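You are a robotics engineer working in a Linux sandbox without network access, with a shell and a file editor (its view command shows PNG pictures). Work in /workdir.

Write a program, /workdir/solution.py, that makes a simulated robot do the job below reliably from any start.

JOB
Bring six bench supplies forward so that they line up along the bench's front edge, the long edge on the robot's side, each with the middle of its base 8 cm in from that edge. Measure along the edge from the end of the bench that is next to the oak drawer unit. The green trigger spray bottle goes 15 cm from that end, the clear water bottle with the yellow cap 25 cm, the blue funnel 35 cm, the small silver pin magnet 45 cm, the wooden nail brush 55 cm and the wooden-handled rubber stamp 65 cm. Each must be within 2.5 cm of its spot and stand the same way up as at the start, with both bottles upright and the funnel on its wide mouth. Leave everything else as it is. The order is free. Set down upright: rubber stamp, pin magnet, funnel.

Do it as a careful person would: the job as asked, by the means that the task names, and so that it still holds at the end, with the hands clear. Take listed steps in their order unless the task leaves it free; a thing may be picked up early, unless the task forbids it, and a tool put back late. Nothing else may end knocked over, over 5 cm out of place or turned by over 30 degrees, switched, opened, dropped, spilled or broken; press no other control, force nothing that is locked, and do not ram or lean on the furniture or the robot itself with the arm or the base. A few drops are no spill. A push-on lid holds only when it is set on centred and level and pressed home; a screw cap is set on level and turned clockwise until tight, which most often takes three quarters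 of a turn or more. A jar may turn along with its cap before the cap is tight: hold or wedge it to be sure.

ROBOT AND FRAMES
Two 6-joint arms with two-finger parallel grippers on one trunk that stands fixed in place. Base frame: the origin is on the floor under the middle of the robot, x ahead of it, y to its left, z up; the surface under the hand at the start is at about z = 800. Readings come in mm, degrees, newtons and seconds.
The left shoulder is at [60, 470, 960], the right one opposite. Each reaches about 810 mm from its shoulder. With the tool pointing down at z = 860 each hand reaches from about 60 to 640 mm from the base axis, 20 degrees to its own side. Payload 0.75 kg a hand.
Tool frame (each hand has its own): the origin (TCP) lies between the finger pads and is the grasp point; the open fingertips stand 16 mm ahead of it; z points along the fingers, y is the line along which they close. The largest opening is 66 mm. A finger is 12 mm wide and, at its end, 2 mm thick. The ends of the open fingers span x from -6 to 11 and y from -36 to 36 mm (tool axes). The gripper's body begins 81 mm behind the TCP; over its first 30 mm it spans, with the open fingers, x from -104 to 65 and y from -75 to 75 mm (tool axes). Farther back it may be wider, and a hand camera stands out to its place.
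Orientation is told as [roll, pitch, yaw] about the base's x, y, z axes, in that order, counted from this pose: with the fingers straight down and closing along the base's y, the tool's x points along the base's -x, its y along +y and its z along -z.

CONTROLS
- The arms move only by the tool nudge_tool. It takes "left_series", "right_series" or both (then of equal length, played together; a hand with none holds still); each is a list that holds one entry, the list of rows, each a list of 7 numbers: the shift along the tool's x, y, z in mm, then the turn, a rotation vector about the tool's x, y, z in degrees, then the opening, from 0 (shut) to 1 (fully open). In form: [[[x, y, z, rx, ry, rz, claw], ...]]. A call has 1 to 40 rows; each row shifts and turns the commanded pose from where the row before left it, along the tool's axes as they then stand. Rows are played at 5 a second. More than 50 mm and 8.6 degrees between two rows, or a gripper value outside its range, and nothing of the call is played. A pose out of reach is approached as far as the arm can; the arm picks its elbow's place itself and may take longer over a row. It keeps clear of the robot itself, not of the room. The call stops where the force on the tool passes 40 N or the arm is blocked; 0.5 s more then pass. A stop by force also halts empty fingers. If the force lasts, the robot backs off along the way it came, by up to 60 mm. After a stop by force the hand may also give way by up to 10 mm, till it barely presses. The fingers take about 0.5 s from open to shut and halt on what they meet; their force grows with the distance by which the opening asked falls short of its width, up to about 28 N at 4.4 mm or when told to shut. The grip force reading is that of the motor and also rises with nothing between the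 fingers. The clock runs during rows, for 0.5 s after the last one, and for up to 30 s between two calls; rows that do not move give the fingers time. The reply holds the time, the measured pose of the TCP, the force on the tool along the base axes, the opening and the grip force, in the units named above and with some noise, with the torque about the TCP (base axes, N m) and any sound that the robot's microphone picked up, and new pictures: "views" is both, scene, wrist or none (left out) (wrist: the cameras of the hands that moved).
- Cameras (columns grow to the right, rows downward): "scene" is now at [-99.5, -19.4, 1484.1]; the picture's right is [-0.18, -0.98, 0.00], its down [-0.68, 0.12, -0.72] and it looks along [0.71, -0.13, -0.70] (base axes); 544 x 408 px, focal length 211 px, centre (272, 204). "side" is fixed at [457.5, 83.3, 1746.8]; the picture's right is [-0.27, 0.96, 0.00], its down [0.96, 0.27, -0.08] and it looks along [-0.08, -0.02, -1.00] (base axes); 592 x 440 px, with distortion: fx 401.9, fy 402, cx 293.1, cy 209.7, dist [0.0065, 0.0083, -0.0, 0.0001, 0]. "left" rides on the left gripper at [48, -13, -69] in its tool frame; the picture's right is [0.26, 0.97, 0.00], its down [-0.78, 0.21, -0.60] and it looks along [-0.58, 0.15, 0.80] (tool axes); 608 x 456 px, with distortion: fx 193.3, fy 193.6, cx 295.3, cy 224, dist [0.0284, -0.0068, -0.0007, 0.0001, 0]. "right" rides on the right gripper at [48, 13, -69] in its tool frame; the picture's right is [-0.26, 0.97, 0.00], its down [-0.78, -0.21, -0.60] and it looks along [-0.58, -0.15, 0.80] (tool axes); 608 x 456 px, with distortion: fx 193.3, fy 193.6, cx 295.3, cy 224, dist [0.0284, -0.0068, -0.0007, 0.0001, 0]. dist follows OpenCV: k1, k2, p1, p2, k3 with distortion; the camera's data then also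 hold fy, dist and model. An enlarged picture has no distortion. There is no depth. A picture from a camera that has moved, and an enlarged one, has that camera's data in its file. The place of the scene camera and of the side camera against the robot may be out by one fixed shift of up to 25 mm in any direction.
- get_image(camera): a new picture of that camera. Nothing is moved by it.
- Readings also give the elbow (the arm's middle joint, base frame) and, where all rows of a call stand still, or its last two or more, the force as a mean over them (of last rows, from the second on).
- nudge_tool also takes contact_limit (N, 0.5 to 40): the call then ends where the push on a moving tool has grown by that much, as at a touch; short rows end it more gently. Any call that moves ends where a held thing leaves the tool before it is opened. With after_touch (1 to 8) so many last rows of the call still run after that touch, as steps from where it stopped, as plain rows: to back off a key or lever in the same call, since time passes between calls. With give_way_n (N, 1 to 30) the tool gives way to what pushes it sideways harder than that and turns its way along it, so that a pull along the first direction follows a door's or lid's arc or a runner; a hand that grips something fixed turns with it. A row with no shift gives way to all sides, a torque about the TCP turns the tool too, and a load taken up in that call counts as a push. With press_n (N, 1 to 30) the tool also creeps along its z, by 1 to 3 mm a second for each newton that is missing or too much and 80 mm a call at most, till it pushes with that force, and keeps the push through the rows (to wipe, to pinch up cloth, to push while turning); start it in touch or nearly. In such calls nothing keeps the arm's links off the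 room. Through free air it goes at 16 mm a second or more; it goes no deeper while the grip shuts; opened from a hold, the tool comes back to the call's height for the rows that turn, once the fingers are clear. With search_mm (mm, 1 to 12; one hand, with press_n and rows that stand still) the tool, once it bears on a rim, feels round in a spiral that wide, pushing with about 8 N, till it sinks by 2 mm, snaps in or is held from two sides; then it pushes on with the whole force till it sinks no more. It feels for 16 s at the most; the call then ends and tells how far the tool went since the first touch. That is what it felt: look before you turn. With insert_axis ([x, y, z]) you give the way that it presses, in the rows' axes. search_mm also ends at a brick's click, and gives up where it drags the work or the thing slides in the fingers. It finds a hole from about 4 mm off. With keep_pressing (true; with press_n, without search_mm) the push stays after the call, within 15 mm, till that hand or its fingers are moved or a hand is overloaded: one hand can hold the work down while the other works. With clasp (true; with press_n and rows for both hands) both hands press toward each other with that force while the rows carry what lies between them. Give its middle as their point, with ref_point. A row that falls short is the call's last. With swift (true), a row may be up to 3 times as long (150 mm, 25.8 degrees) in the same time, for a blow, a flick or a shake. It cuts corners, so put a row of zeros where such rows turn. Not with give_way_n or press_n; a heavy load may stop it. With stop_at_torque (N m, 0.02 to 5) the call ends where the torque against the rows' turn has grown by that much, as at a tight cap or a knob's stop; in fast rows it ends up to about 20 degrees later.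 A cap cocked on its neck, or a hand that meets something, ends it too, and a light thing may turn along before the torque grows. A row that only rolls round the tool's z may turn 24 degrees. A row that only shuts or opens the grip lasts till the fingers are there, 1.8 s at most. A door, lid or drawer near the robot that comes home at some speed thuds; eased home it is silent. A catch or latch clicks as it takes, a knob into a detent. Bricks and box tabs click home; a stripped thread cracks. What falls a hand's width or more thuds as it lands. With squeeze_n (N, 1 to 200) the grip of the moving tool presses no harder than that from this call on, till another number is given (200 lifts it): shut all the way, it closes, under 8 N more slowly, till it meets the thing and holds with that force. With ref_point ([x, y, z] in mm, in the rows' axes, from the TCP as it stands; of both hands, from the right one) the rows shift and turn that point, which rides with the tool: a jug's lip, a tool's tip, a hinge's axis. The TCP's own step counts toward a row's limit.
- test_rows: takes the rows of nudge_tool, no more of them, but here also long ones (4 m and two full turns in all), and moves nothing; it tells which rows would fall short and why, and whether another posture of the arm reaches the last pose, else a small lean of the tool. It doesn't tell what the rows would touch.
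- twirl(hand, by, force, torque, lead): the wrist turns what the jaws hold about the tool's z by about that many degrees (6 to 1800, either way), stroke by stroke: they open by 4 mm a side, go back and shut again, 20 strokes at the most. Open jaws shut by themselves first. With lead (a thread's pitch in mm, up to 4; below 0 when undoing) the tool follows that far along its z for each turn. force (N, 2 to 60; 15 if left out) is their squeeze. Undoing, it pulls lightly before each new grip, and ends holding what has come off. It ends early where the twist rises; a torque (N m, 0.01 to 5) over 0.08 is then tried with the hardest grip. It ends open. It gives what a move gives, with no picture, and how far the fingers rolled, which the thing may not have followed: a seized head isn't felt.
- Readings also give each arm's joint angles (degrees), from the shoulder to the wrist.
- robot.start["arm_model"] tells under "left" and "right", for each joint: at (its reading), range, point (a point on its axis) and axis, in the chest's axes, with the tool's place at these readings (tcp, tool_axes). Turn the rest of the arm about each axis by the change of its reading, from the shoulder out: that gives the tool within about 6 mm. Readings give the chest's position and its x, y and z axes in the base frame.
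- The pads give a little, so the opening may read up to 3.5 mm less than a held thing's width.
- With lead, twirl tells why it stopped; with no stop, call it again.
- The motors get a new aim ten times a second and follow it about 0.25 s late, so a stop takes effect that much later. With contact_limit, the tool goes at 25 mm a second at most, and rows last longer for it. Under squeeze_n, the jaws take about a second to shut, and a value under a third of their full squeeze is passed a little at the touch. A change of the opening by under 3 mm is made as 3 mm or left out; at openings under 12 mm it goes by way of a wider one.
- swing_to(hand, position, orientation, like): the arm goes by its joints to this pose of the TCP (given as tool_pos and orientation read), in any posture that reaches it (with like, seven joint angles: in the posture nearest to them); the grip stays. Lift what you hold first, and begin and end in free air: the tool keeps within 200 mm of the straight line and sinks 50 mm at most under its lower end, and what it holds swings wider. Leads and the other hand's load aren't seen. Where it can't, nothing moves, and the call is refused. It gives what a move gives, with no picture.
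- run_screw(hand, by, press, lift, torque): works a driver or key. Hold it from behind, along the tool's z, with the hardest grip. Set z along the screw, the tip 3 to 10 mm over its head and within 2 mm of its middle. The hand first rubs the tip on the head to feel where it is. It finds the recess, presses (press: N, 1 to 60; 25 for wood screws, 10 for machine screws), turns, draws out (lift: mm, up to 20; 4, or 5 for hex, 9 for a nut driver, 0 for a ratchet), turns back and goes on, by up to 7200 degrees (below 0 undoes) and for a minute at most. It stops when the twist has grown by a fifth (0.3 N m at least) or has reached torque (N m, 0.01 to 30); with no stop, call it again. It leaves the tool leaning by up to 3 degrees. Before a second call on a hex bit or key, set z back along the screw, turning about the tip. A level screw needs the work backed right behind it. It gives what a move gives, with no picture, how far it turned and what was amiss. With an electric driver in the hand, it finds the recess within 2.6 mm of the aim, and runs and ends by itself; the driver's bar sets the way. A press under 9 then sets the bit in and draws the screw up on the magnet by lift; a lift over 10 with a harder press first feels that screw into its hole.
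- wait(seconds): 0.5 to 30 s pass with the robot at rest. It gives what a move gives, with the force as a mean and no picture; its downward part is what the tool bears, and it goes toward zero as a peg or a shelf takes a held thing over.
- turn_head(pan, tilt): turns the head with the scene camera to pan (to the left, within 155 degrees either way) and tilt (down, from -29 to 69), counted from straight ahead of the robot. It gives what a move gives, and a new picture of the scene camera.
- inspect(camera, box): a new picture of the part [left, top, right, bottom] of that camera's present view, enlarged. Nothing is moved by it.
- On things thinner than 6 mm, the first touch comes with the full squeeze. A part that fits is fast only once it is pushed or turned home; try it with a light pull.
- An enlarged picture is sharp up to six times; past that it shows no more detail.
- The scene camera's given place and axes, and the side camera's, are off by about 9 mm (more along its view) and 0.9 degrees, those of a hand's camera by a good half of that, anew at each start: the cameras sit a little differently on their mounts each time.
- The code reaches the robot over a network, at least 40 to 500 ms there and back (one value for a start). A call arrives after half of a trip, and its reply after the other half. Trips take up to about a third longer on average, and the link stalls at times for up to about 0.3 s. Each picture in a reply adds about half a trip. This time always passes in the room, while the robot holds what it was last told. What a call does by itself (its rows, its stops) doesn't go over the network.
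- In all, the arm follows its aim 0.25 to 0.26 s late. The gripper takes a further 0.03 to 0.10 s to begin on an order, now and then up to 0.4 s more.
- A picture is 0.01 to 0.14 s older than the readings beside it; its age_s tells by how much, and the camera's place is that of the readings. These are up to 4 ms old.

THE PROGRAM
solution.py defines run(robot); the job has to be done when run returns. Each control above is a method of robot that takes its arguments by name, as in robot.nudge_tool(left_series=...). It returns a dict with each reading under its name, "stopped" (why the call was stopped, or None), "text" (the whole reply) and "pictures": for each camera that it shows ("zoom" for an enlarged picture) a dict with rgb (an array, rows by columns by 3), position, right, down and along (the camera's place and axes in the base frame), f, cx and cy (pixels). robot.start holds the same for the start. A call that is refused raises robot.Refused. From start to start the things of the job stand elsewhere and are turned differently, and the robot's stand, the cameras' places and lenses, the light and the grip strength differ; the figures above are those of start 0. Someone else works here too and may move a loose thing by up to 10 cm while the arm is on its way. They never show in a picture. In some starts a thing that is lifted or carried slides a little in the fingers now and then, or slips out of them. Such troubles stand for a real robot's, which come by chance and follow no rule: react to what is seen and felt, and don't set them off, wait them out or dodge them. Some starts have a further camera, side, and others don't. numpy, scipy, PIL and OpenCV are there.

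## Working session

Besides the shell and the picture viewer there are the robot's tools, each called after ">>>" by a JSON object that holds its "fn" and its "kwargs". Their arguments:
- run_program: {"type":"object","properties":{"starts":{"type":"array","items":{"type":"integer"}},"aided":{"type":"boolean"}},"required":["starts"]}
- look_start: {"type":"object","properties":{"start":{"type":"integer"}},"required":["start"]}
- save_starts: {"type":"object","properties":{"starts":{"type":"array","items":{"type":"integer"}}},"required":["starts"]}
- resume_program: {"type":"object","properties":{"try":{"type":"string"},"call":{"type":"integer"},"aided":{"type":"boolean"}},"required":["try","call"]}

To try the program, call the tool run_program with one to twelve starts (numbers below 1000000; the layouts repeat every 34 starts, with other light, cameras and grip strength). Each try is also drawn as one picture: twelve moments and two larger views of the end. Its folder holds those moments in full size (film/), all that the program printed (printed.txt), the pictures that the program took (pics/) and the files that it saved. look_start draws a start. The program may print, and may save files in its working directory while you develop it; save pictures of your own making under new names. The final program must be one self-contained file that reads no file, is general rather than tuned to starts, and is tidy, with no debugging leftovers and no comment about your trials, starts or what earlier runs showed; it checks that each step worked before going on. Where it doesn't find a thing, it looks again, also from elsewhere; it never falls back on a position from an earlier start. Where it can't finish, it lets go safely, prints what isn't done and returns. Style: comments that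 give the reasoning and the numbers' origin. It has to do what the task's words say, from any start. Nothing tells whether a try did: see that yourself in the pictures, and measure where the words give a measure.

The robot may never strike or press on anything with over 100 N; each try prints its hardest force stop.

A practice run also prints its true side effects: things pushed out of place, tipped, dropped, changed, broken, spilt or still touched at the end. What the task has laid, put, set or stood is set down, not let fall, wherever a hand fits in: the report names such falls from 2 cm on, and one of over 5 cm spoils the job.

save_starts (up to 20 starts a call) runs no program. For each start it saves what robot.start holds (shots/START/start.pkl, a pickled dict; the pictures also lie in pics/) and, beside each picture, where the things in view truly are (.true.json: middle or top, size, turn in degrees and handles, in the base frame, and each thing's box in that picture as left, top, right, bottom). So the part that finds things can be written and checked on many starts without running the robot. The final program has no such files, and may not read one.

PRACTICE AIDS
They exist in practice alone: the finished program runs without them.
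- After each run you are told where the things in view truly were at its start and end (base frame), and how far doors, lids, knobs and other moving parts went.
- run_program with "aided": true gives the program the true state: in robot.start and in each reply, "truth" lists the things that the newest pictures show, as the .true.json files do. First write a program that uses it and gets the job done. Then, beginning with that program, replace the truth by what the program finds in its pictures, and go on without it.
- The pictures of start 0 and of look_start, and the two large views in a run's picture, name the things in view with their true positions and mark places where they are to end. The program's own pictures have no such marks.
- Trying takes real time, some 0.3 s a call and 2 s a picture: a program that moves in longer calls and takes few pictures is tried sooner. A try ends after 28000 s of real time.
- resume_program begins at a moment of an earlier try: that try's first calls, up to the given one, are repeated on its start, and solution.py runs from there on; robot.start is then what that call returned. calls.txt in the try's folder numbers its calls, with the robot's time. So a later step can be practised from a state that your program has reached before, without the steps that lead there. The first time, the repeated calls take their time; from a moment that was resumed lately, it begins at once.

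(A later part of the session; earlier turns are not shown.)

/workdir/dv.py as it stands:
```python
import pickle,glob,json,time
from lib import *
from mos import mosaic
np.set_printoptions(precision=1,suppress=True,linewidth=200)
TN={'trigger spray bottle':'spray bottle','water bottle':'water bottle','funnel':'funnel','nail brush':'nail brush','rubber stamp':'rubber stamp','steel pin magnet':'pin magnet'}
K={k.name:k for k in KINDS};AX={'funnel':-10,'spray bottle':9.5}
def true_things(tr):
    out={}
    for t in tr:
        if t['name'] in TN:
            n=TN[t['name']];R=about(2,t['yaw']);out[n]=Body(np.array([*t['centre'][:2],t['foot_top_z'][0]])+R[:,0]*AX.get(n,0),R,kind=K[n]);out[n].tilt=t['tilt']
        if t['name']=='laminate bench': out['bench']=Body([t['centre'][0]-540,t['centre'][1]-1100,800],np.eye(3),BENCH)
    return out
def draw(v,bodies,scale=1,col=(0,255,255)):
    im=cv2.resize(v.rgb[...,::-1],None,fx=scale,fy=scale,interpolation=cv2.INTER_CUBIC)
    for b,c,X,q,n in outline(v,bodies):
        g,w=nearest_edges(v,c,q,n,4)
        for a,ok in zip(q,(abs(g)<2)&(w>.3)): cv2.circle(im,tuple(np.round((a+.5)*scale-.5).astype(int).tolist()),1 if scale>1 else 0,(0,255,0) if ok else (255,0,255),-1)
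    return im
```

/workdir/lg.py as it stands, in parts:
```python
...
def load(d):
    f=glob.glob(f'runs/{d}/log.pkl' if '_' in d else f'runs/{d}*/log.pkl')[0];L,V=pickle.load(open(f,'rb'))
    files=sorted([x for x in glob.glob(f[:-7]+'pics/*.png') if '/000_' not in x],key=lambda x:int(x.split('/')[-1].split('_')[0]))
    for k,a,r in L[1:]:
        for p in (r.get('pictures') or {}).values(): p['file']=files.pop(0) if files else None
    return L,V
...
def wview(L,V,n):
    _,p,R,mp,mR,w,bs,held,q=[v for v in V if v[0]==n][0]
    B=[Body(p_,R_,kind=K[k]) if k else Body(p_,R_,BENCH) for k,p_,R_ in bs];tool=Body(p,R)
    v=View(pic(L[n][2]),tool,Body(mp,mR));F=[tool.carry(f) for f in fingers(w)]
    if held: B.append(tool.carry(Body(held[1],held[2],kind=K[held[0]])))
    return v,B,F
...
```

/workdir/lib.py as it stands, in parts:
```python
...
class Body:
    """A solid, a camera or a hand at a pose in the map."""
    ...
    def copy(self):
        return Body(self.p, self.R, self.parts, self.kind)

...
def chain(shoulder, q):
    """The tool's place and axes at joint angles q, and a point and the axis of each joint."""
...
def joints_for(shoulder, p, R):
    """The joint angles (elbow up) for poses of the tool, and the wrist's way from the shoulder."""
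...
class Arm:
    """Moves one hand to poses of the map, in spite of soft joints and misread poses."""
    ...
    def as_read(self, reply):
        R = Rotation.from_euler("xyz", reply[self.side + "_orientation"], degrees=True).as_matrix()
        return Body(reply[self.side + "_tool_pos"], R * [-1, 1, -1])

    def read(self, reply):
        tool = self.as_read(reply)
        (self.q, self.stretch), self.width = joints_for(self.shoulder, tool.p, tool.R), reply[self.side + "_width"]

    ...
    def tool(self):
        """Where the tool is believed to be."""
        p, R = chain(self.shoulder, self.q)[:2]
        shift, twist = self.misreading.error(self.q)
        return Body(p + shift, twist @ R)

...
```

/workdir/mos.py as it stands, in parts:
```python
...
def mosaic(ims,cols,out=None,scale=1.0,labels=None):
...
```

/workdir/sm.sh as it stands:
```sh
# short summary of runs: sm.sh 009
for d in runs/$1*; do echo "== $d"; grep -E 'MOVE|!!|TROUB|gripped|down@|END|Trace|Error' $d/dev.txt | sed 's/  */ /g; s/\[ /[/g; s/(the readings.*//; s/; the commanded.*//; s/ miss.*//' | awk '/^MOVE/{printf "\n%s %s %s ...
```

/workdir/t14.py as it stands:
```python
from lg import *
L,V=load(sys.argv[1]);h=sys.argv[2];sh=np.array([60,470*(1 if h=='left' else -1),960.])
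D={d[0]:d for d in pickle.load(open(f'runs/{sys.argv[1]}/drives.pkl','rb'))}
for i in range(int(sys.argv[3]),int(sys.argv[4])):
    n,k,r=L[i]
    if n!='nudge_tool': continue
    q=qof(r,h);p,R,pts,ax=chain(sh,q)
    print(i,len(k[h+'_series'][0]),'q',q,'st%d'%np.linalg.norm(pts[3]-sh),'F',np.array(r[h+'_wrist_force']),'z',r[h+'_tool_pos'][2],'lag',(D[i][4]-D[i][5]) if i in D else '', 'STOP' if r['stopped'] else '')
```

>>> {"fn": "run_program", "kwargs": {"starts": [517,618,720,821,13,14,15,16], "aided": true}}

```text
start 517: the program ran to its end; ended at 340 s after 229 calls; force stops 0; side effects: none; picture: runs/012_start517/film.png
truly, at the start (base frame, mm): nail brush middle [354.0, 69.0, 817.0], turned -90.0 degrees; laminate bench middle [760.0, 700.0, 400.0], turned -90.0 degrees; rubber stamp middle [528.0, 318.0, 839.0], turned -90.0 degrees; steel pin magnet middle [394.0, 154.0, 813.0], turned -39.0 degrees; trigger spray bottle middle [443.0, -260.0, 912.0], turned -90.0 degrees; water bottle middle [500.0, -60.0, 906.0], turned -90.0 degrees; funnel middle [600.0, 70.0, 862.0], turned -90.0 degrees; lid middle [500.0, -60.0, 1010.0], turned -90.0 degrees; spray bottle trigger middle [443.0, -229.0, 980.0], turned to -0.0 degrees (shut 0.0, open 20.0); measuring jug middle [700.0, -270.0, 872.0], turned -90.0 degrees
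truly, at the end (base frame, mm): nail brush middle [301.0, 147.0, 817.0], turned -80.0 degrees; laminate bench middle [760.0, 700.0, 400.0], turned -90.0 degrees; rubber stamp middle [301.0, 245.0, 839.0], turned -90.0 degrees; steel pin magnet middle [301.0, 52.0, 813.0], turned -19.0 degrees; trigger spray bottle middle [309.0, -251.0, 912.0], turned -150.0 degrees; water bottle middle [301.0, -157.0, 906.0], turned -99.0 degrees; funnel middle [295.0, -53.0, 862.0], turned -140.0 degrees; spray bottle trigger middle [335.0, -236.0, 980.0], turned to -0.0 degrees (shut 0.0, open 20.0); lid middle [301.0, -157.0, 1010.0], turned -99.0 degrees; big amethyst cluster middle [562.0, 477.0, 829.0], turned -90.0 degrees; pale amethyst middle [609.0, 459.0, 829.0], turned -90.0 degrees; long dark amethyst middle [605.0, 509.0, 824.0], turned -90.0 degrees; alabaster slab middle [609.0, 570.0, 814.0], turned -90.0 degrees; peach stilbite on basalt middle [568.0, 632.0, 820.0], turned -90.0 degrees; grey and purple jasper middle [669.0, 472.0, 822.0], turned -90.0 degrees; white magnesite slab middle [633.0, 575.0, 815.0], turned -90.0 degrees
truly, parts that move: spray bottle trigger turns from 0 (shut) to 20 (open) degrees: -0 at the start, -0 to -0 on the way, -0 at the end

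start 618: the program ran to its end; ended at 1049 s after 418 calls; force stops 4, the hardest at 40 N; side effects: none; picture: runs/012_start618/film.png
truly, at the start (base frame, mm): nail brush middle [564.0, 19.0, 817.0], turned -90.0 degrees; laminate bench middle [860.0, 800.0, 400.0], turned -90.0 degrees; rubber stamp middle [618.0, 328.0, 839.0], turned -90.0 degrees; steel pin magnet middle [553.0, 296.0, 813.0], turned 108.0 degrees; trigger spray bottle middle [518.0, -123.0, 912.0], turned -90.0 degrees; water bottle middle [627.0, 48.0, 906.0], turned 180.0 degrees; funnel middle [700.0, 170.0, 862.0], turned -90.0 degrees; lid middle [627.0, 48.0, 1010.0], turned 180.0 degrees
truly, at the end (base frame, mm): nail brush middle [407.0, 245.0, 817.0], turned 6.0 degrees; laminate bench middle [860.0, 800.0, 400.0], turned -90.0 degrees; rubber stamp middle [404.0, 348.0, 839.0], turned -90.0 degrees; steel pin magnet middle [401.0, 154.0, 813.0], turned 109.0 degrees; trigger spray bottle middle [408.0, -152.0, 912.0], turned -149.0 degrees; water bottle middle [399.0, -54.0, 906.0], turned 171.0 degrees; funnel middle [393.0, 50.0, 862.0], turned -150.0 degrees; spray bottle trigger middle [434.0, -136.0, 980.0], turned to -0.0 degrees (shut 0.0, open 20.0); lid middle [399.0, -54.0, 1010.0], turned 171.0 degrees; big amethyst cluster middle [662.0, 577.0, 829.0], turned -90.0 degrees
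truly, parts that move: spray bottle trigger turns from 0 (shut) to 20 (open) degrees: -0 at the start, -0 to -0 on the way, -0 at the end
Starting over from here: the left arm is stopped again and again.
Starting over from here: the nail brush is not where it was.
Starting over from here: the nail brush is not where it was.

start 720: the program ran to its end; ended at 713 s after 341 calls; force stops 5, the hardest at 40 N; side effects: none; picture: runs/012_start720/film.png
truly, at the start (base frame, mm): nail brush middle [564.0, 19.0, 817.0], turned -90.0 degrees; laminate bench middle [860.0, 800.0, 400.0], turned -90.0 degrees; rubber stamp middle [618.0, 328.0, 839.0], turned -90.0 degrees; steel pin magnet middle [553.0, 296.0, 813.0], turned 108.0 degrees; trigger spray bottle middle [518.0, -123.0, 912.0], turned -90.0 degrees; water bottle middle [627.0, 48.0, 906.0], turned 180.0 degrees; funnel middle [700.0, 170.0, 862.0], turned -90.0 degrees; spray bottle trigger middle [518.0, -92.0, 980.0], turned to -0.0 degrees (shut 0.0, open 20.0); lid middle [627.0, 48.0, 1010.0], turned 180.0 degrees
truly, at the end (base frame, mm): nail brush middle [404.0, 247.0, 817.0], turned 5.0 degrees; laminate bench middle [860.0, 800.0, 400.0], turned -90.0 degrees; rubber stamp middle [403.0, 351.0, 839.0], turned -90.0 degrees; steel pin magnet middle [403.0, 154.0, 813.0], turned 109.0 degrees; trigger spray bottle middle [408.0, -151.0, 912.0], turned -151.0 degrees; water bottle middle [407.0, -52.0, 906.0], turned 165.0 degrees; funnel middle [395.0, 52.0, 862.0], turned -146.0 degrees; spray bottle trigger middle [435.0, -136.0, 980.0], turned to -0.0 degrees (shut 0.0, open 20.0); lid middle [407.0, -52.0, 1010.0], turned 165.0 degrees
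truly, parts that move: spray bottle trigger turns from 0 (shut) to 20 (open) degrees: -0 at the start, -0 to -0 on the way, -0 at the end
Starting over from here: the left arm is stopped again and again.

start 821: the program ran to its end; ended at 643 s after 327 calls; force stops 7, the hardest at 40 N; side effects: none; picture: runs/012_start821/film.png
truly, at the start (base frame, mm): nail brush middle [411.0, 138.0, 817.0], turned -90.0 degrees; laminate bench middle [810.0, 750.0, 400.0], turned -90.0 degrees; rubber stamp middle [606.0, 404.0, 839.0], turned -90.0 degrees; steel pin magnet middle [478.0, 120.0, 813.0], turned 124.0 degrees; trigger spray bottle middle [623.0, -160.0, 912.0], turned -90.0 degrees; water bottle middle [550.0, -10.0, 906.0], turned -90.0 degrees; funnel middle [650.0, 120.0, 862.0], turned -90.0 degrees; lid middle [550.0, -10.0, 1010.0], turned -90.0 degrees; spray bottle trigger middle [623.0, -129.0, 980.0], turned to -0.0 degrees (shut 0.0, open 20.0)
truly, at the end (base frame, mm): nail brush middle [352.0, 197.0, 817.0], turned -130.0 degrees; laminate bench middle [810.0, 750.0, 400.0], turned -90.0 degrees; rubber stamp middle [352.0, 299.0, 839.0], turned -101.0 degrees; steel pin magnet middle [351.0, 102.0, 813.0], turned 132.0 degrees; trigger spray bottle middle [360.0, -203.0, 912.0], turned -170.0 degrees; water bottle middle [350.0, -109.0, 906.0], turned -110.0 degrees; funnel middle [344.0, -4.0, 862.0], turned -139.0 degrees; spray bottle trigger middle [390.0, -197.0, 980.0], turned to -0.0 degrees (shut 0.0, open 20.0); lid middle [350.0, -109.0, 1010.0], turned -110.0 degrees; big amethyst cluster middle [612.0, 527.0, 829.0], turned -90.0 degrees; pale amethyst middle [659.0, 509.0, 829.0], turned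 -90.0 degrees; long dark amethyst middle [655.0, 559.0, 824.0], turned -90.0 degrees; bismuth crystal middle [622.0, 606.0, 816.0], turned -90.0 degrees; small dark amethyst middle [683.0, 501.0, 818.0], turned -90.0 degrees; green bismuth note middle [624.0, 620.0, 808.0], its own corners [[601.0, 643.0, 809.0], [596.0, 601.0, 808.0], [648.0, 593.0, 808.0], [646.0, 648.0, 808.0]], 100% lying open
truly, parts that move: spray bottle trigger turns from 0 (shut) to 20 (open) degrees: -0 at the start, -0 to -0 on the way, -0 at the end; ultrasonic bath timer knob turns from 0 (shut) to 270 (open) degrees: 0 at the start, 0 to 0 on the way, 0 at the end
Starting over from here: the right arm is stopped again and again.
Starting over from here: the right arm stopped (stopped in row 25 (right hand): the held thing left the tool; the commanded pose is now the measured one).

start 13: the program ran to its end; ended at 422 s after 245 calls; force stops 2, the hardest at 40 N; side effects: none; picture: runs/012_start13/film.png
truly, at the start (base frame, mm): nail brush middle [363.0, 58.0, 817.0], turned -90.0 degrees; laminate bench middle [810.0, 750.0, 400.0], turned -90.0 degrees; rubber stamp middle [531.0, 232.0, 839.0], turned -90.0 degrees; steel pin magnet middle [531.0, 158.0, 813.0], turned -23.0 degrees; trigger spray bottle middle [630.0, -146.0, 912.0], turned -90.0 degrees; water bottle middle [493.0, -53.0, 906.0], turned -89.0 degrees; funnel middle [650.0, 120.0, 862.0], turned -90.0 degrees; lid middle [493.0, -53.0, 1010.0], turned -89.0 degrees; spray bottle trigger middle [630.0, -115.0, 980.0], turned to -0.0 degrees (shut 0.0, open 20.0); big amethyst cluster middle [612.0, 527.0, 829.0], turned -90.0 degrees; long dark amethyst middle [655.0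, 559.0, 824.0], turned -90.0 degrees
truly, at the end (base frame, mm): nail brush middle [352.0, 199.0, 817.0], turned -90.0 degrees; laminate bench middle [810.0, 750.0, 400.0], turned -90.0 degrees; rubber stamp middle [352.0, 297.0, 839.0], turned -90.0 degrees; steel pin magnet middle [350.0, 104.0, 813.0], turned -33.0 degrees; trigger spray bottle middle [350.0, -207.0, 912.0], turned -104.0 degrees; water bottle middle [357.0, -103.0, 906.0], turned -90.0 degrees; funnel middle [343.0, -2.0, 862.0], turned -139.0 degrees; spray bottle trigger middle [358.0, -178.0, 980.0], turned to -0.0 degrees (shut 0.0, open 20.0); lid middle [357.0, -103.0, 1010.0], turned -90.0 degrees; big amethyst cluster middle [612.0, 527.0, 829.0], turned -90.0 degrees; pale amethyst middle [659.0, 509.0, 829.0], turned -90.0 degrees; long dark amethyst middle [655.0, 559.0, 824.0], turned -90.0 degrees
truly, parts that move: spray bottle trigger turns from 0 (shut) to 20 (open) degrees: -0 at the start, -0 to -0 on the way, -0 at the end; ultrasonic bath timer knob turns from 0 (shut) to 270 (open) degrees: 0 at the start, 0 to 0 on the way, 0 at the end; ultrasonic bath power button slides from 0 (shut) to 2 (open) mm: -0 at the start, -0 to -0 on the way, -0 at the end
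Starting over from here: the right arm stopped (stopped in row 7 (right hand): the force on the tool passed its limit at 40 N (the readings are from after the stop); the commanded pose is now the measured one).
Starting over from here: the right arm stopped (stopped in row 8 (right hand): the force on the tool passed its limit at 40 N (the readings are from after the stop); the commanded pose is now the measured one).

start 14: the program ran to its end; ended at 420 s after 245 calls; force stops 0; side effects: none; picture: runs/012_start14/film.png
truly, at the start (base frame, mm): nail brush middle [390.0, 12.0, 817.0], turned -90.0 degrees; laminate bench middle [810.0, 700.0, 400.0], turned -90.0 degrees; rubber stamp middle [676.0, 272.0, 839.0], turned -90.0 degrees; steel pin magnet middle [617.0, 253.0, 813.0], turned -26.0 degrees; trigger spray bottle middle [538.0, -265.0, 912.0], turned -90.0 degrees; water bottle middle [465.0, -112.0, 906.0], turned 179.0 degrees; funnel middle [650.0, 70.0, 862.0], turned -90.0 degrees; lid middle [465.0, -112.0, 1010.0], turned 179.0 degrees; spray bottle trigger middle [538.0, -234.0, 980.0], turned to -0.0 degrees (shut 0.0, open 20.0)
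truly, at the end (base frame, mm): nail brush middle [353.0, 145.0, 817.0], turned -90.0 degrees; laminate bench middle [810.0, 700.0, 400.0], turned -90.0 degrees; rubber stamp middle [352.0, 247.0, 839.0], turned -159.0 degrees; steel pin magnet middle [352.0, 55.0, 813.0], turned -76.0 degrees; trigger spray bottle middle [361.0, -249.0, 912.0], turned -150.0 degrees; water bottle middle [351.0, -155.0, 906.0], turned 179.0 degrees; funnel middle [345.0, -52.0, 862.0], turned -139.0 degrees; spray bottle trigger middle [388.0, -234.0, 980.0], turned to -0.0 degrees (shut 0.0, open 20.0); lid middle [351.0, -155.0, 1010.0], turned 179.0 degrees; big amethyst cluster middle [612.0, 477.0, 829.0], turned -90.0 degrees; pale amethyst middle [659.0, 459.0, 829.0], turned -90.0 degrees; long dark amethyst middle [655.0, 509.0, 824.0], turned -90.0 degrees; alabaster slab middle [659.0, 570.0, 814.0], turned -90.0 degrees; peach stilbite on basalt middle [618.0, 632.0, 820.0], turned -90.0 degrees
truly, parts that move: spray bottle trigger turns from 0 (shut) to 20 (open) degrees: -0 at the start, -0 to -0 on the way, -0 at the end

start 15: the program ran to its end; ended at 705 s after 322 calls; force stops 8, the hardest at 40 N; side effects: none; picture: runs/012_start15/film.png
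truly, at the start (base frame, mm): nail brush middle [477.0, 128.0, 817.0], turned -90.0 degrees; laminate bench middle [860.0, 750.0, 400.0], turned -90.0 degrees; rubber stamp middle [540.0, 287.0, 839.0], turned -90.0 degrees; steel pin magnet middle [530.0, 175.0, 813.0], turned 42.0 degrees; trigger spray bottle middle [505.0, -181.0, 912.0], turned -90.0 degrees; water bottle middle [600.0, -10.0, 906.0], turned -90.0 degrees; funnel middle [700.0, 120.0, 862.0], turned -90.0 degrees; spray bottle trigger middle [505.0, -150.0, 980.0], turned to -0.0 degrees (shut 0.0, open 20.0); lid middle [600.0, -10.0, 1010.0], turned -90.0 degrees
truly, at the end (base frame, mm): nail brush middle [401.0, 201.0, 817.0], turned -99.0 degrees; laminate bench middle [860.0, 750.0, 400.0], turned -90.0 degrees; rubber stamp middle [403.0, 302.0, 839.0], turned -90.0 degrees; steel pin magnet middle [403.0, 99.0, 813.0], turned 61.0 degrees; trigger spray bottle middle [412.0, -197.0, 912.0], turned -160.0 degrees; water bottle middle [405.0, -104.0, 906.0], turned -90.0 degrees; funnel middle [396.0, 1.0, 862.0], turned -135.0 degrees; spray bottle trigger middle [441.0, -186.0, 980.0], turned to -0.0 degrees (shut 0.0, open 20.0); lid middle [405.0, -104.0, 1010.0], turned -90.0 degrees; big amethyst cluster middle [662.0, 527.0, 829.0], turned -90.0 degrees
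truly, parts that move: spray bottle trigger turns from 0 (shut) to 20 (open) degrees: -0 at the start, -0 to -0 on the way, -0 at the end
Starting over from here: the right arm is stopped again and again.
Starting over from here: the right arm is stopped again and again.

start 16: the program ran to its end; ended at 478 s after 240 calls; force stops 0; side effects: none; picture: runs/012_start16/film.png
truly, at the start (base frame, mm): nail brush middle [458.0, -42.0, 817.0], turned -90.0 degrees; laminate bench middle [810.0, 750.0, 400.0], turned -90.0 degrees; rubber stamp middle [468.0, 169.0, 839.0], turned -90.0 degrees; steel pin magnet middle [619.0, 243.0, 813.0], turned 104.0 degrees; trigger spray bottle middle [566.0, -227.0, 912.0], turned -90.0 degrees; water bottle middle [550.0, -10.0, 906.0], turned -90.0 degrees; funnel middle [650.0, 120.0, 862.0], turned -90.0 degrees; spray bottle trigger middle [566.0, -196.0, 980.0], turned to -0.0 degrees (shut 0.0, open 20.0); lid middle [550.0, -10.0, 1010.0], turned -90.0 degrees
truly, at the end (base frame, mm): nail brush middle [354.0, 197.0, 817.0], turned -2.0 degrees; laminate bench middle [810.0, 750.0, 400.0], turned -90.0 degrees; rubber stamp middle [352.0, 295.0, 839.0], turned -90.0 degrees; steel pin magnet middle [351.0, 102.0, 813.0], turned 114.0 degrees; trigger spray bottle middle [365.0, -202.0, 912.0], turned -158.0 degrees; water bottle middle [350.0, -114.0, 906.0], turned -139.0 degrees; funnel middle [342.0, -3.0, 862.0], turned -140.0 degrees; spray bottle trigger middle [393.0, -190.0, 980.0], turned to -0.0 degrees (shut 0.0, open 20.0); lid middle [350.0, -114.0, 1010.0], turned -139.0 degrees; big amethyst cluster middle [612.0, 527.0, 829.0], turned -90.0 degrees; pale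 amethyst middle [659.0, 509.0, 829.0], turned -90.0 degrees; long dark amethyst middle [655.0, 559.0, 824.0], turned -90.0 degrees
truly, parts that move: spray bottle trigger turns from 0 (shut) to 20 (open) degrees: -0 at the start, -0 to -0 on the way, -0 at the end; ultrasonic bath timer knob turns from 0 (shut) to 270 (open) degrees: 0 at the start, 0 to 0 on the way, 0 at the end; ultrasonic bath power button slides from 0 (shut) to 2 (open) mm: -0 at the start, -0 to -0 on the way, -0 at the end
```

```bash
cd /workdir && cat > st.sh <<'E'
for d in runs/$1*; do grep -E 'MOVE|!!|gripped|down@' $d/dev.txt | sed 's/  */ /g; s/\[ /[/g; s/(.* hand): the / /; s/on the tool.*//; s/;.*//; s/stopped in//' | awk -v d=${d#runs/} '/^MOVE/{printf "\n%s %s",d,$0; next} /gripped/{printf " G"; next} /down@/{printf " D"; next} {printf " %s r%s%s",$3,$5,($6=="force"?"":$6)}' | grep ' r[0-9]'; done
E
bash st.sh 012; python3 t14.py 012_start13 right 60 260 | grep -B4 -A3 STOP | sed 's/  */ /g; s/\[ /[/g'
```

```text
012_start13 MOVE@97 t165 spray bottle right [622.2 -129.7 1008. 70. 60. ] -> [344.2 -185.5 1038. 80. 60. ] cost 4.3 G 126 r7 133 r8 D
012_start15 MOVE@145 t261 water bottle right [601.5 1.7 1007. 30. 60. ] -> [404.5 -94.9 1037. -20. 60. ] cost 3.7 G 163 r11 164 r10 165 r18 D
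012_start15 MOVE@180 t353 water bottle right [584.6 0.1 1007. 60. 60. ] -> [404.5 -94.9 1037. -10. 60. ] cost 4.2 G 200 r4 204 r29 205 r34 206 r17 208 r3 D
012_start618 MOVE@199 t346 water bottle left [610.7 58.9 1007. -60. 70. ] -> [384.3 -46.5 1037. -90. 70. ] cost 8.8 G 218 r8 222 r9 223 r6 224 r11 D
012_start720 MOVE@186 t297 water bottle left [643. 49.8 1007. -60. 70. ] -> [419.8 -56.9 1037. -90. 70. ] cost 8.3 G 207 r2 211 r5 212 r11 213 r12 D
012_start720 MOVE@232 t393 water bottle left [643.4 93.6 1007. -30. 50. ] -> [419.8 -56.9 1037. -40. 50. ] cost 6.6 G 256 r15 D
012_start821 MOVE@95 t146 spray bottle right [605.4 -182.2 1008. 70. 50. ] -> [335.3 -220.7 1038. 10. 50. ] cost 4.0 G 121 r10 122 r11 123 r11 128 r3 129 r16 130 r4 132 r17 D
012_start821 MOVE@146 t266 spray bottle right [592. -202.9 1008. 60. 50. ] -> [335.3 -220.7 1038. 10. 50. ] cost 2.6 G 173 r25held
122 3 q [21.7 -9.7 127.6 74.1 50.2 -101.8] st319 F [2.7 -2. 31.8] z 1028.5 lag [-0.3 -3.5 -1.5 4. 1. -0.1] 
123 3 q [21.8 -9.7 127.7 74.1 50.1 -101.9] st319 F [4.8 -1.7 34.7] z 1028.2 lag [-0.3 -3.6 -1.7 4. 0.8 -0. ] 
124 3 q [21.3 -9.7 127.7 74. 50.1 -101.8] st319 F [1.5 -0.6 34.6] z 1027.6 lag [-0.2 -3.6 -1.8 3.9 1. -0.1] 
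125 3 q [21.4 -9.7 127.8 73.9 50.1 -101.8] st318 F [3.7 0.2 34.6] z 1026.8 lag [-0.6 -3.5 -1.9 3.8 1. -0.1] 
126 8 q [21.6 -9.7 129. 77.1 49.9 -105.2] st313 F [-5.4 1. -2.7] z 1026.5 lag STOP
127 5 q [21.6 -9.4 129.9 80.1 50.1 -107.7] st309 F [-1. -1.8 28.4] z 1025.9 lag [-0.1 -3.1 -1.7 1.6 0. 0.2] 
128 3 q [21.4 -9.4 129.9 80.1 50.4 -107.7] st309 F [-4. -0.1 29.8] z 1026.0 lag [-0.1 -3.3 -1.8 2.7 0.5 0.3] 
129 3 q [21.4 -9.4 129.9 80.2 50.2 -107.9] st309 F [4. -0.5 36.1] z 1025.7 lag [-0.1 -3.3 -1.9 3.2 1. -0. ] 
130 3 q [21.3 -9.4 130. 80.3 50.1 -107.7] st308 F [6.1 0.8 33.8] z 1025.5 lag [-0.2 -3.3 -1.9 3.3 1. 0.3] 
131 3 q [21.5 -9.4 130. 80.3 50. -107.7] st308 F [5.1 -2.2 34.6] z 1025.4 lag [-0.3 -3.3 -1.9 3.4 0.8 0.2] 
132 3 q [21.4 -9.4 130. 80.3 50. -107.7] st308 F [-2.9 -0.9 32.6] z 1025.3 lag [-0.1 -3.4 -1.7 3.4 0.8 0.2] 
133 8 q [21.4 -9.1 130.6 82.7 49.8 -109.8] st306 F [-4.3 0.3 -2.4] z 1025.1 lag STOP
134 5 q [21.4 -9.1 131.3 84.7 49.9 -111.7] st303 F [-2.6 -1.3 29.2] z 1025.1 lag [0.1 -3.2 -1.6 1.5 -0.1 0.4] 
135 3 q [21.2 -9. 131.4 84.8 50.3 -111.9] st302 F [-6. -2.1 29.7] z 1025.0 lag [0.1 -3.3 -1.4 2.4 0.3 0.1] 
136 3 q [21.2 -9. 131.4 84.9 50.2 -111.9] st302 F [-2.8 -2.8 31.5] z 1025.0 lag [0.1 -3.4 -1.4 2.7 0.9 0.5] Traceback (most recent call last):
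  File "/workdir/t14.py", line 8, in <module>
    print(i,len(k[h+'_series'][0]),'q',q,'st%d'%np.linalg.norm(pts[3]-sh),'F',np.array(r[h+'_wrist_force']),'z',r[h+'_tool_pos'][2],'lag',(D[i][4]-D[i][5]) if i in D else '', 'STOP' if r['stopped'] else '')
                ~^^^^^^^^^^^^^
KeyError: 'right_series'
```

```bash
cd /workdir && sed -n '/MOVE@97/,/survey/p' runs/012_start13/dev.txt | sed 's/  */ /g; s/\[ /[/g; s/(the readings.*//' | cut -c1-170 | tail -18; ls runs/012_start13/film; sed -n '112,140p' runs/012_start13/calls.txt | cut -c1-60 | tr '\n' ';'
```

```text
 look@103 r d [3.4 1.3 2.2] [0.6 -0.2 -0.6] agree 0.8 0.6 0.9 0.8 - 0.4 - target d[0.1 -0.4] cr0.64 
 look@105 r d [0.2 -0.9 -0.9] [0.2 -0.1 -0.1] agree 0.9 0.4 0.9 0.7 0.8 0.7 - target d[0.4 1.1] cr0.45 
 look@107 r d [0.3 -0. 0.3] [0. -0.1 0. ] agree 0.9 0.3 0.9 0.8 0.6 0.7 - target d[0.1 0. ] cr0.34 
 gripped w 24.3 miss [0.5 0.2 0.4]
 settle 4.0: 7.2 -> 3.5 in 4
 look@114 r d [-0.3 -0.3 0.9] [0.1 -0.3 0. ] agree 0.9 0.9 0.8 0.7 - - held d[-0.6 0. -0.4] lean1.3 z27.8 w23.7 true e[3.1 1.2] z1.0 lean2
 look@119 r d [-0.5 1. -0.4] [0.1 -0.3 0. ] agree 0.9 0.6 - - - 0.8 held d[0.5 -0. 0.5] lean0.9 z29.0 w23.7 true e[2.7 3.9] z2.0 lean2
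 settle 2.0: 18.1 -> 14.0 in 5
!! call 126 stopped in row 7 (right hand): the force on the tool passed its limit at 40 N 
 TROUBLE in drive the right arm stopped (stopped in row 7 (right hand): the force on the tool passed its limit at 40 N 
 TROUBLE in set_down the right arm stopped (stopped in row 7 (right hand): the force on the tool passed its limit at 40 N 
 settle 2.0: 10.8 -> 10.1 in 5
!! call 133 stopped in row 8 (right hand): the force on the tool passed its limit at 40 N 
 TROUBLE in drive the right arm stopped (stopped in row 8 (right hand): the force on the tool passed its limit at 40 N 
 TROUBLE in set_down the right arm stopped (stopped in row 8 (right hand): the force on the tool passed its limit at 40 N 
 settle 2.0: 9.0 -> 8.8 in 5
 down@140 z 15.7 calls 7
survey@149 spray [77 133] e[0 0] water [87 247] e[0 0] funne [379 479] e[-1 -1] rubbe [261 581] e[0 -1] nail [82 549] e[0 0] pin m [261 508] e[0 0] clutter 347
00_0s.png
01_23s.png
02_45s.png
03_74s.png
04_98s.png
05_120s.png
06_152s.png
07_181s.png
08_232s.png
09_293s.png
10_346s.png
11_422s.png
112 195.9 s nudge_tool;113 197.3 s nudge_tool;114 198.2 s nudge_tool;115 198.6 s inspect;116 198.9 s inspect;117 207.7 s nudge_tool;118 210.2 s nudge_tool;119 211.1 s nudge_tool;120 213.4 s nudge_tool;121 214.7 s nudge_tool;122 216.0 s nudge_tool;123 217.3 s nudge_tool;124 218.6 s nudge_tool;125 219.9 s nudge_tool;126 221.9 s nudge_tool;127 223.6 s nudge_tool;128 224.9 s nudge_tool;129 226.2 s nudge_tool;130 227.5 s nudge_tool;131 228.8 s nudge_tool;132 230.1 s nudge_tool;133 232.3 s nudge_tool;134 234.0 s nudge_tool;135 235.3 s nudge_tool;136 236.6 s nudge_tool;137 237.9 s nudge_tool;138 239.2 s nudge_tool;139 240.5 s nudge_tool;140 242.8 s nudge_tool;
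```

View /workdir/runs/012_start13/film.png

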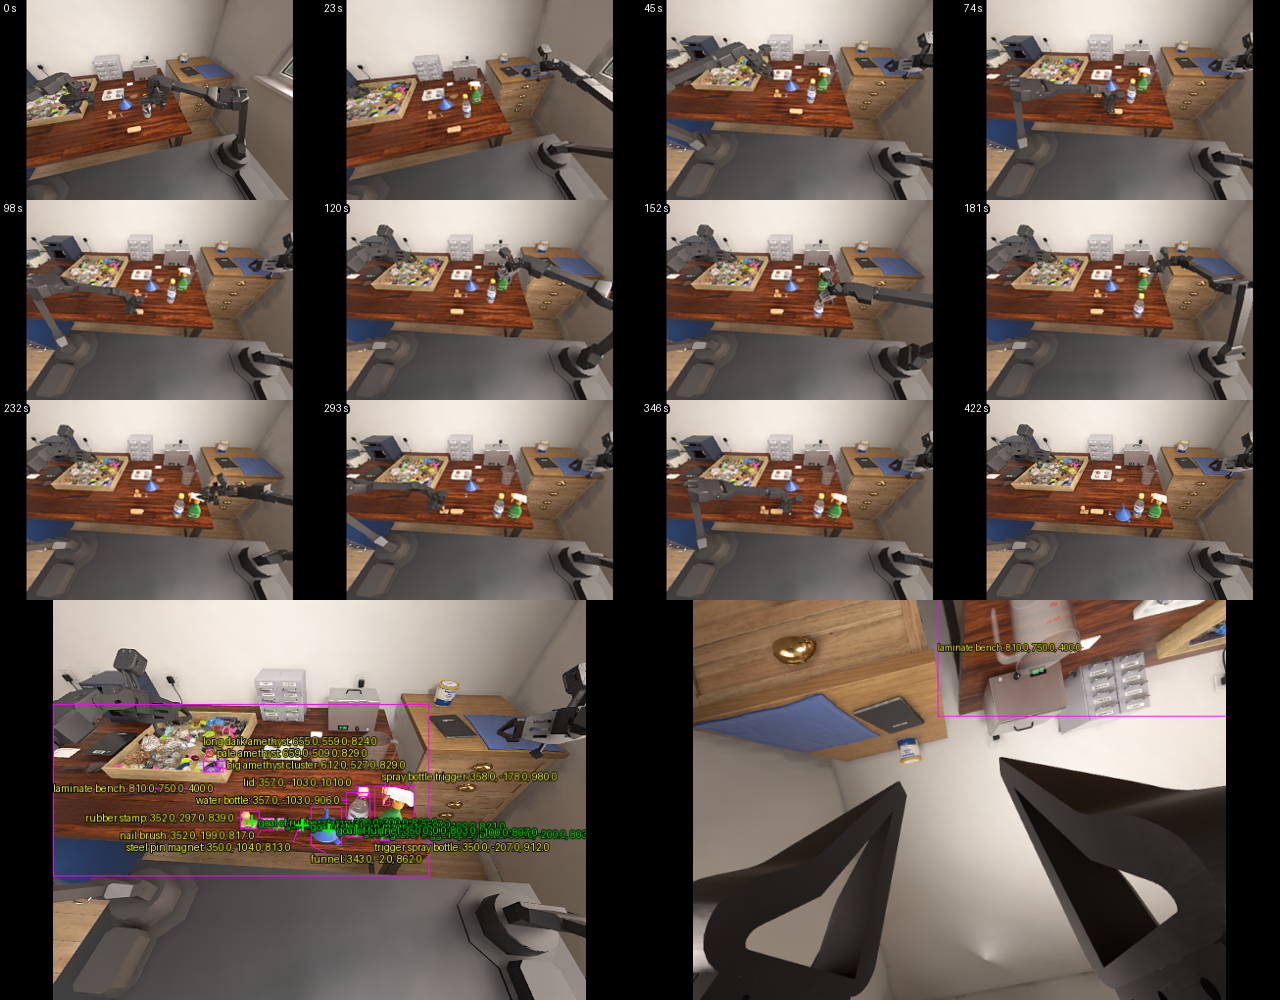

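```bash
cd /workdir && python3 - <<'E'
from lg import *
L,V=load('012_start13')
ims=[]
for n in(107,114,119):
    v,B,F=wview(L,V,n);ims.append(draw(v,B+F)[:400,80:520])
mosaic(ims,3,'v/a.png',1,[107,114,119])
for i in range(107,122):
    r=L[i][2]
    if 'right_width' in r: print(i,r['right_width'],r['right_tool_pos'],r['right_wrist_force'],[(t['centre'],t['foot_top_z']) for t in r.get('truth',[]) if t['name']=='trigger spray bottle'])
E
```

```text
107 55.5 [624.0, -148.0, 1004.9] [-19.5, -7.6, -1.0] [([630.0, -146.0, 912.0], [800.0, 1025.0])]
108 24.3 [625.1, -147.4, 1004.2] [-22.9, -6.8, -0.2] [([633.0, -144.0, 913.0], [800.0, 1025.0])]
109 23.7 [624.8, -149.1, 1040.7] [-6.2, -0.6, -12.9] [([631.0, -148.0, 924.0], [811.0, 1037.0])]
110 23.7 [625.3, -148.8, 1029.4] [-4.3, -3.5, 2.7] [([630.0, -149.0, 913.0], [799.0, 1027.0])]
111 23.7 [624.3, -147.8, 1029.3] [7.7, 2.6, 3.2] [([628.0, -146.0, 913.0], [799.0, 1027.0])]
112 23.7 [624.5, -147.6, 1029.3] [25.3, 8.0, -3.5] [([628.0, -146.0, 913.0], [799.0, 1027.0])]
113 23.7 [626.1, -148.2, 1030.2] [13.8, 5.0, -8.9] [([630.0, -148.0, 914.0], [800.0, 1028.0])]
114 23.7 [625.7, -148.4, 1030.9] [16.6, 4.3, -8.3] [([631.0, -148.0, 915.0], [801.0, 1028.0])]
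117 23.7 [459.0, -195.7, 1031.0] [18.2, 7.4, -7.5] [([466.0, -198.0, 913.0], [799.0, 1028.0])]
118 23.7 [344.8, -201.7, 1033.6] [15.2, 6.8, -8.1] [([352.0, -202.0, 916.0], [802.0, 1030.0])]
119 23.7 [344.6, -201.7, 1033.5] [15.0, 6.0, -8.0] [([351.0, -202.0, 916.0], [802.0, 1030.0])]
120 23.7 [346.5, -197.8, 1030.9] [1.3, -1.4, 19.9] [([353.0, -201.0, 913.0], [798.0, 1029.0])]
121 23.7 [347.1, -196.9, 1030.4] [2.2, -2.7, 29.7] [([353.0, -200.0, 914.0], [798.0, 1029.0])]
```

View /workdir/v/a.png

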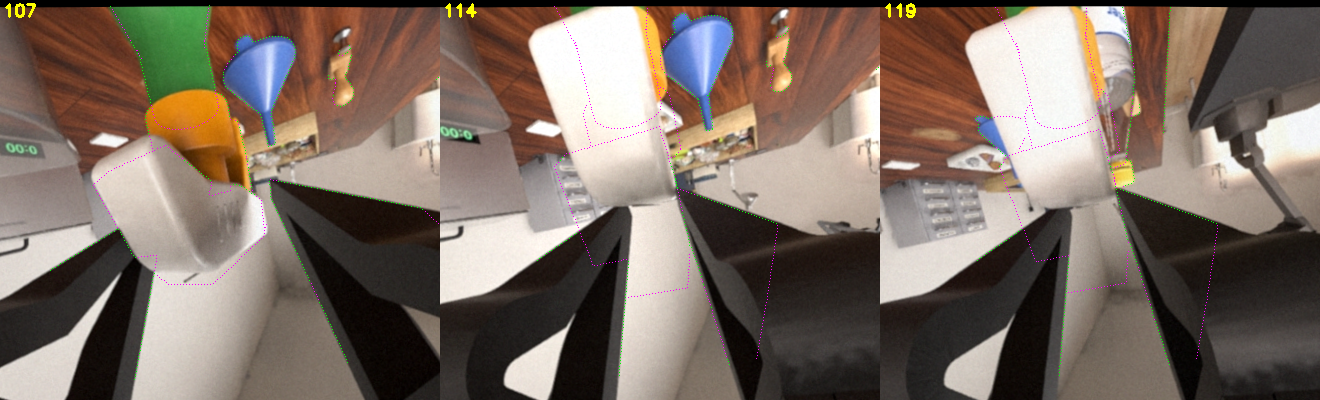

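```bash
cd /workdir && sed -i "s/if n!='nudge_tool': continue/if n!='nudge_tool' or h+'_series' not in k: continue/; s/'STOP' if r\['stopped'\] else ''/r['stopped'][11:18] if r['stopped'] else ''/" t14.py; (python3 t14.py 012_start15 right 157 168; python3 t14.py 012_start15 right 198 210;python3 t14.py 012_start821 right 117 134 )| sed 's/  */ /g; s/\[ /[/g'
```

```text
157 3 q [42.7 41.6 55.7 -26. 26.5 34.1] st561 F [-15.2 -15.1 0. ] z 1004.6 lag 
158 8 q [42.6 41.7 51. -21.6 31.2 29. ] st569 F [4.9 6.7 -14.1] z 1026.7 lag [-0. 3.8 1.5 0.2 -0.1 0.2] 
159 3 q [42.5 41.6 50.4 -21.1 31.4 28.4] st571 F [23.1 22.7 -7.2] z 1031.3 lag [0.1 4.2 1.1 0.6 0.2 -0.3] 
160 1 q [42.5 41.5 50.4 -21.1 31.4 28.4] st571 F [23.3 22.9 -6.9] z 1031.9 lag 
163 40 q [42.8 41.3 52.4 -22.7 32.5 30.9] st567 F [-13.1 -14.3 -6.6] z 1017.0 lag row 11 
164 40 q [42.9 41.3 52. -23.8 33.5 32.1] st568 F [-3.8 -2.3 -0.9] z 1018.8 lag row 10 
165 40 q [43.6 41. 54.3 -27.8 34.1 37. ] st563 F [-13.8 -13.7 -6.2] z 1006.0 lag row 18 
166 6 q [43.6 41. 53.1 -26.5 35. 35.9] st566 F [7.6 8.7 -15.4] z 1012.9 lag [0.3 3.7 0.4 -0.6 0.2 0.5] 
167 40 q [43.1 40.7 54.9 -27.6 32.8 37.6] st562 F [4.5 5.2 2.1] z 1007.4 lag 
198 8 q [34.4 40.7 53.4 40.6 36.1 -44.6] st565 F [7.1 5.6 -15.6] z 1027.0 lag [0. 3.5 0.8 0.4 -0.2 -0.3] 
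199 3 q [34.3 40.6 52.8 40.3 36.9 -44.5] st566 F [19.9 14.4 -13.5] z 1030.0 lag [-0.1 4.3 0.4 0.3 0.2 -0.5] 
200 12 q [34.2 40.6 52.1 39.9 37.6 -44.2] st567 F [-7.2 -4.4 -3.4] z 1034.8 lag row 4 (
201 1 q [34.2 40.6 52.1 39.9 37.7 -44.3] st567 F [-11.3 -5.9 -4.4] z 1034.4 lag 
204 40 q [38. 40.4 52.6 27.8 32.2 -29.5] st567 F [-4.5 -2. -2.1] z 1031.2 lag row 29 
205 40 q [41.2 40.1 54.9 12.6 28. -11.6] st562 F [-3.7 -3.5 -2.2] z 1018.5 lag row 34 
206 40 q [42.4 40. 55.8 6.3 27.6 -4.4] st560 F [-18.7 -15.9 -8.2] z 1012.4 lag row 17 
207 5 q [42.2 40. 55.3 7.3 27.3 -5. ] st561 F [11.2 10. -12.6] z 1017.9 lag [0.1 3.3 0.6 0.1 -0.6 -0.1] 
208 3 q [42.1 39.9 55.4 7.6 27.9 -5.5] st561 F [-3.8 -3.9 -2.5] z 1016.3 lag row 3 (
209 8 q [42.1 40.2 56.8 8.5 25.9 -5.9] st558 F [-0.8 -1.3 1.3] z 1006.8 lag [-0.2 -0.2 -0.3 0.8 0.5 -0.6] 
117 3 q [16.8 38.8 49.3 44. 63.5 -62.3] st572 F [-29.1 -8.2 -12.3] z 1041.0 lag [-0.2 0.4 1.2 -0.8 0.1 0. ] 
118 1 q [16.8 38.8 49.2 44.1 63.4 -62.3] st573 F [-4.6 -1.4 -2.3] z 1041.2 lag 
121 40 q [17.1 38.8 51.7 42.9 62.8 -61.4] st568 F [-25.1 -8.1 -11.2] z 1022.9 lag row 10 
122 40 q [17.4 38.7 52.9 41.9 61.7 -60.2] st566 F [-19.2 -6.6 -6.9] z 1014.7 lag row 11 
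123 40 q [17.7 38. 53.8 40.9 61. -59. ] st564 F [-26.2 -8.3 -8.6] z 1014.8 lag row 11 
124 5 q [17.8 38. 52.8 39.7 60.6 -58.5] st566 F [8.4 1.7 -14. ] z 1020.9 lag [-0.2 3.8 0.3 0. 0. 0.1] 
125 10 q [17.9 37.9 53.6 40.1 60.8 -59.2] st565 F [6.2 1.6 0.7] z 1017.0 lag [-0.2 0.5 0.1 0.3 0. -0.5] 
126 3 q [17.9 37.7 54. 40.1 60.6 -59.1] st564 F [34.9 10.7 -7.6] z 1015.6 lag [-0.2 4.2 0.6 0.4 -0.1 -0.4] 
127 3 q [18. 37.7 53.8 39.2 60.6 -58.4] st564 F [18. 5.3 -16. ] z 1016.0 lag [-0.1 4.5 0.7 -0.2 -0.1 0.3] 
128 3 q [18.1 37.6 52.7 38.8 61.2 -57.8] st566 F [-12.5 -2.7 -5.7] z 1022.5 lag row 3 (
129 40 q [18. 37.5 53.2 38.7 60.9 -58.4] st565 F [-9.8 -2.7 -5. ] z 1020.4 lag row 16 
130 27 q [17.9 37.5 53.6 38.5 61.2 -58.5] st565 F [-9.4 -2.7 -4.4] z 1017.0 lag row 4 (
131 11 q [17.6 36.8 56.2 40.8 58.6 -60.5] st560 F [15. 2.8 5.1] z 1014.8 lag [-0.1 -0.3 0.8 0.4 -0.5 -0.4] 
132 25 q [17.8 35.9 57.5 40.8 58.4 -61.3] st557 F [-12. -3.6 -4.3] z 1014.9 lag row 17 
133 25 q [18.1 36.8 56.2 41. 58.4 -60.9] st560 F [0.5 -0.5 1.9] z 1014.9 lag [-0. -0.3 0.3 0.3 -0.2 -0.4] 
```

```bash
cd /workdir && cp solution.py /tmp/sol_dev.py && python3 - <<'E'
import pickle
D={d[0]:d for d in pickle.load(open('runs/012_start15/drives.pkl','rb'))};print(D[159][5].round(3).tolist())
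open('exp_head.py','w').write(open('lib.py').read()+'''
np.set_printoptions(precision=1,suppress=True,linewidth=200)
CMD=np.array(%s)
def setup(robot):
    arm=Arm(robot,'right');arm.command=Body(*chain(arm.shoulder,CMD)[:2]);arm.opening=0.0
    return arm
def say(tag,arm,r):
    print(tag,arm.q[1:3],'s%%d z%%d'%%(arm.stretch,r['right_tool_pos'][2]),'F%%d'%%(np.array(r['right_wrist_force'])[:2]@[.74,.67]),'%%d'%%r['right_wrist_force'][2],(r['stopped'] or '')[11:18],'t%%.1f'%%r['time'])
'''%D[159][5].round(3).tolist())
E
cat exp_head.py - > solution.py <<'E'
def run(robot):
    arm=setup(robot);t=arm.as_read(robot.start);p=t.p.copy();o=robot.start['right_orientation']
    for k in range(4):
        p=p-np.array([.754,.657,0])*25
        q=joints_for(arm.shoulder,p,t.R)[0]
        try: r=robot.swing_to(hand='right',position=(p+[0,0,25]).tolist(),orientation=o,like=[q[0],q[1],0,q[2],q[3],q[4],q[5]])
        except robot.Refused as e: print('refused',e);break
        arm.read(r);say('swing',arm,r);print(r['stopped'])
    print(r['text'][-300:])
E
```

```text
[42.424, 37.242, 49.497, -21.785, 31.103, 28.881]
```

>>> {"fn": "resume_program", "kwargs": {"try": "012_start15", "call": 160}}

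```text
start 15: the program ran to its end; ended at 299 s after 4 calls; force stops 1, the hardest at 40 N; side effects: water bottle/cap is still touched; picture: runs/013_start15/film.png
truly, at the start (base frame, mm): nail brush middle [477.0, 128.0, 817.0], turned -90.0 degrees; laminate bench middle [860.0, 750.0, 400.0], turned -90.0 degrees; rubber stamp middle [540.0, 287.0, 839.0], turned -90.0 degrees; steel pin magnet middle [530.0, 175.0, 813.0], turned 42.0 degrees; trigger spray bottle middle [505.0, -181.0, 912.0], turned -90.0 degrees; water bottle middle [600.0, -10.0, 906.0], turned -90.0 degrees; funnel middle [700.0, 120.0, 862.0], turned -90.0 degrees; spray bottle trigger middle [505.0, -150.0, 980.0], turned to -0.0 degrees (shut 0.0, open 20.0); lid middle [600.0, -10.0, 1010.0], turned -90.0 degrees
truly, at the end (base frame, mm): nail brush middle [401.0, 201.0, 817.0], turned -99.0 degrees; laminate bench middle [860.0, 750.0, 400.0], turned -90.0 degrees; rubber stamp middle [540.0, 287.0, 839.0], turned -90.0 degrees; steel pin magnet middle [403.0, 99.0, 813.0], turned 61.0 degrees; trigger spray bottle middle [412.0, -197.0, 912.0], turned -160.0 degrees; water bottle middle [530.0, -75.0, 918.0], turned -89.0 degrees; funnel middle [700.0, 120.0, 862.0], turned -90.0 degrees; lid middle [531.0, -76.0, 1021.0], turned -89.0 degrees; spray bottle trigger middle [441.0, -186.0, 980.0], turned to -0.0 degrees (shut 0.0, open 20.0); measuring jug middle [800.0, -220.0, 872.0], turned -90.0 degrees; big amethyst cluster middle [662.0, 527.0, 829.0], turned -90.0 degrees
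truly, parts that move: spray bottle trigger turns from 0 (shut) to 20 (open) degrees: -0 at the start, -0 to -0 on the way, -0 at the end
swing [41.  52.6] s567 z1021 F-23 -6 ght han t295.0
stopped (right hand): the force on the tool passed its limit at 40 N (the readings are from after the stop); the commanded pose is now the measured one
swing [32.3 68.8] s531 z1008 F29 -3  t296.4
None
swing [27.  77.2] s508 z1011 F27 -5  t297.6
None
swing [21.9 84.8] s485 z1015 F24 -4  t298.8
None
: 28.2
right_grip_force: 19.8
right_joint angles: [42.6, 22.0, 0.0, 84.7, -31.1, 22.1, 39.9]
right_elbow: [183.1, -357.1, 1215.9]
chest position: [0.3, -0.1, 959.9]
chest axes: [[1.0, 0.0, -0.0001], [0.0, 1.0, 0.0], [0.0001, 0.0, 1.0]]
head pan, tilt: [5.0, 47.9]
stops so far: 1, the hardest at 40 N
```

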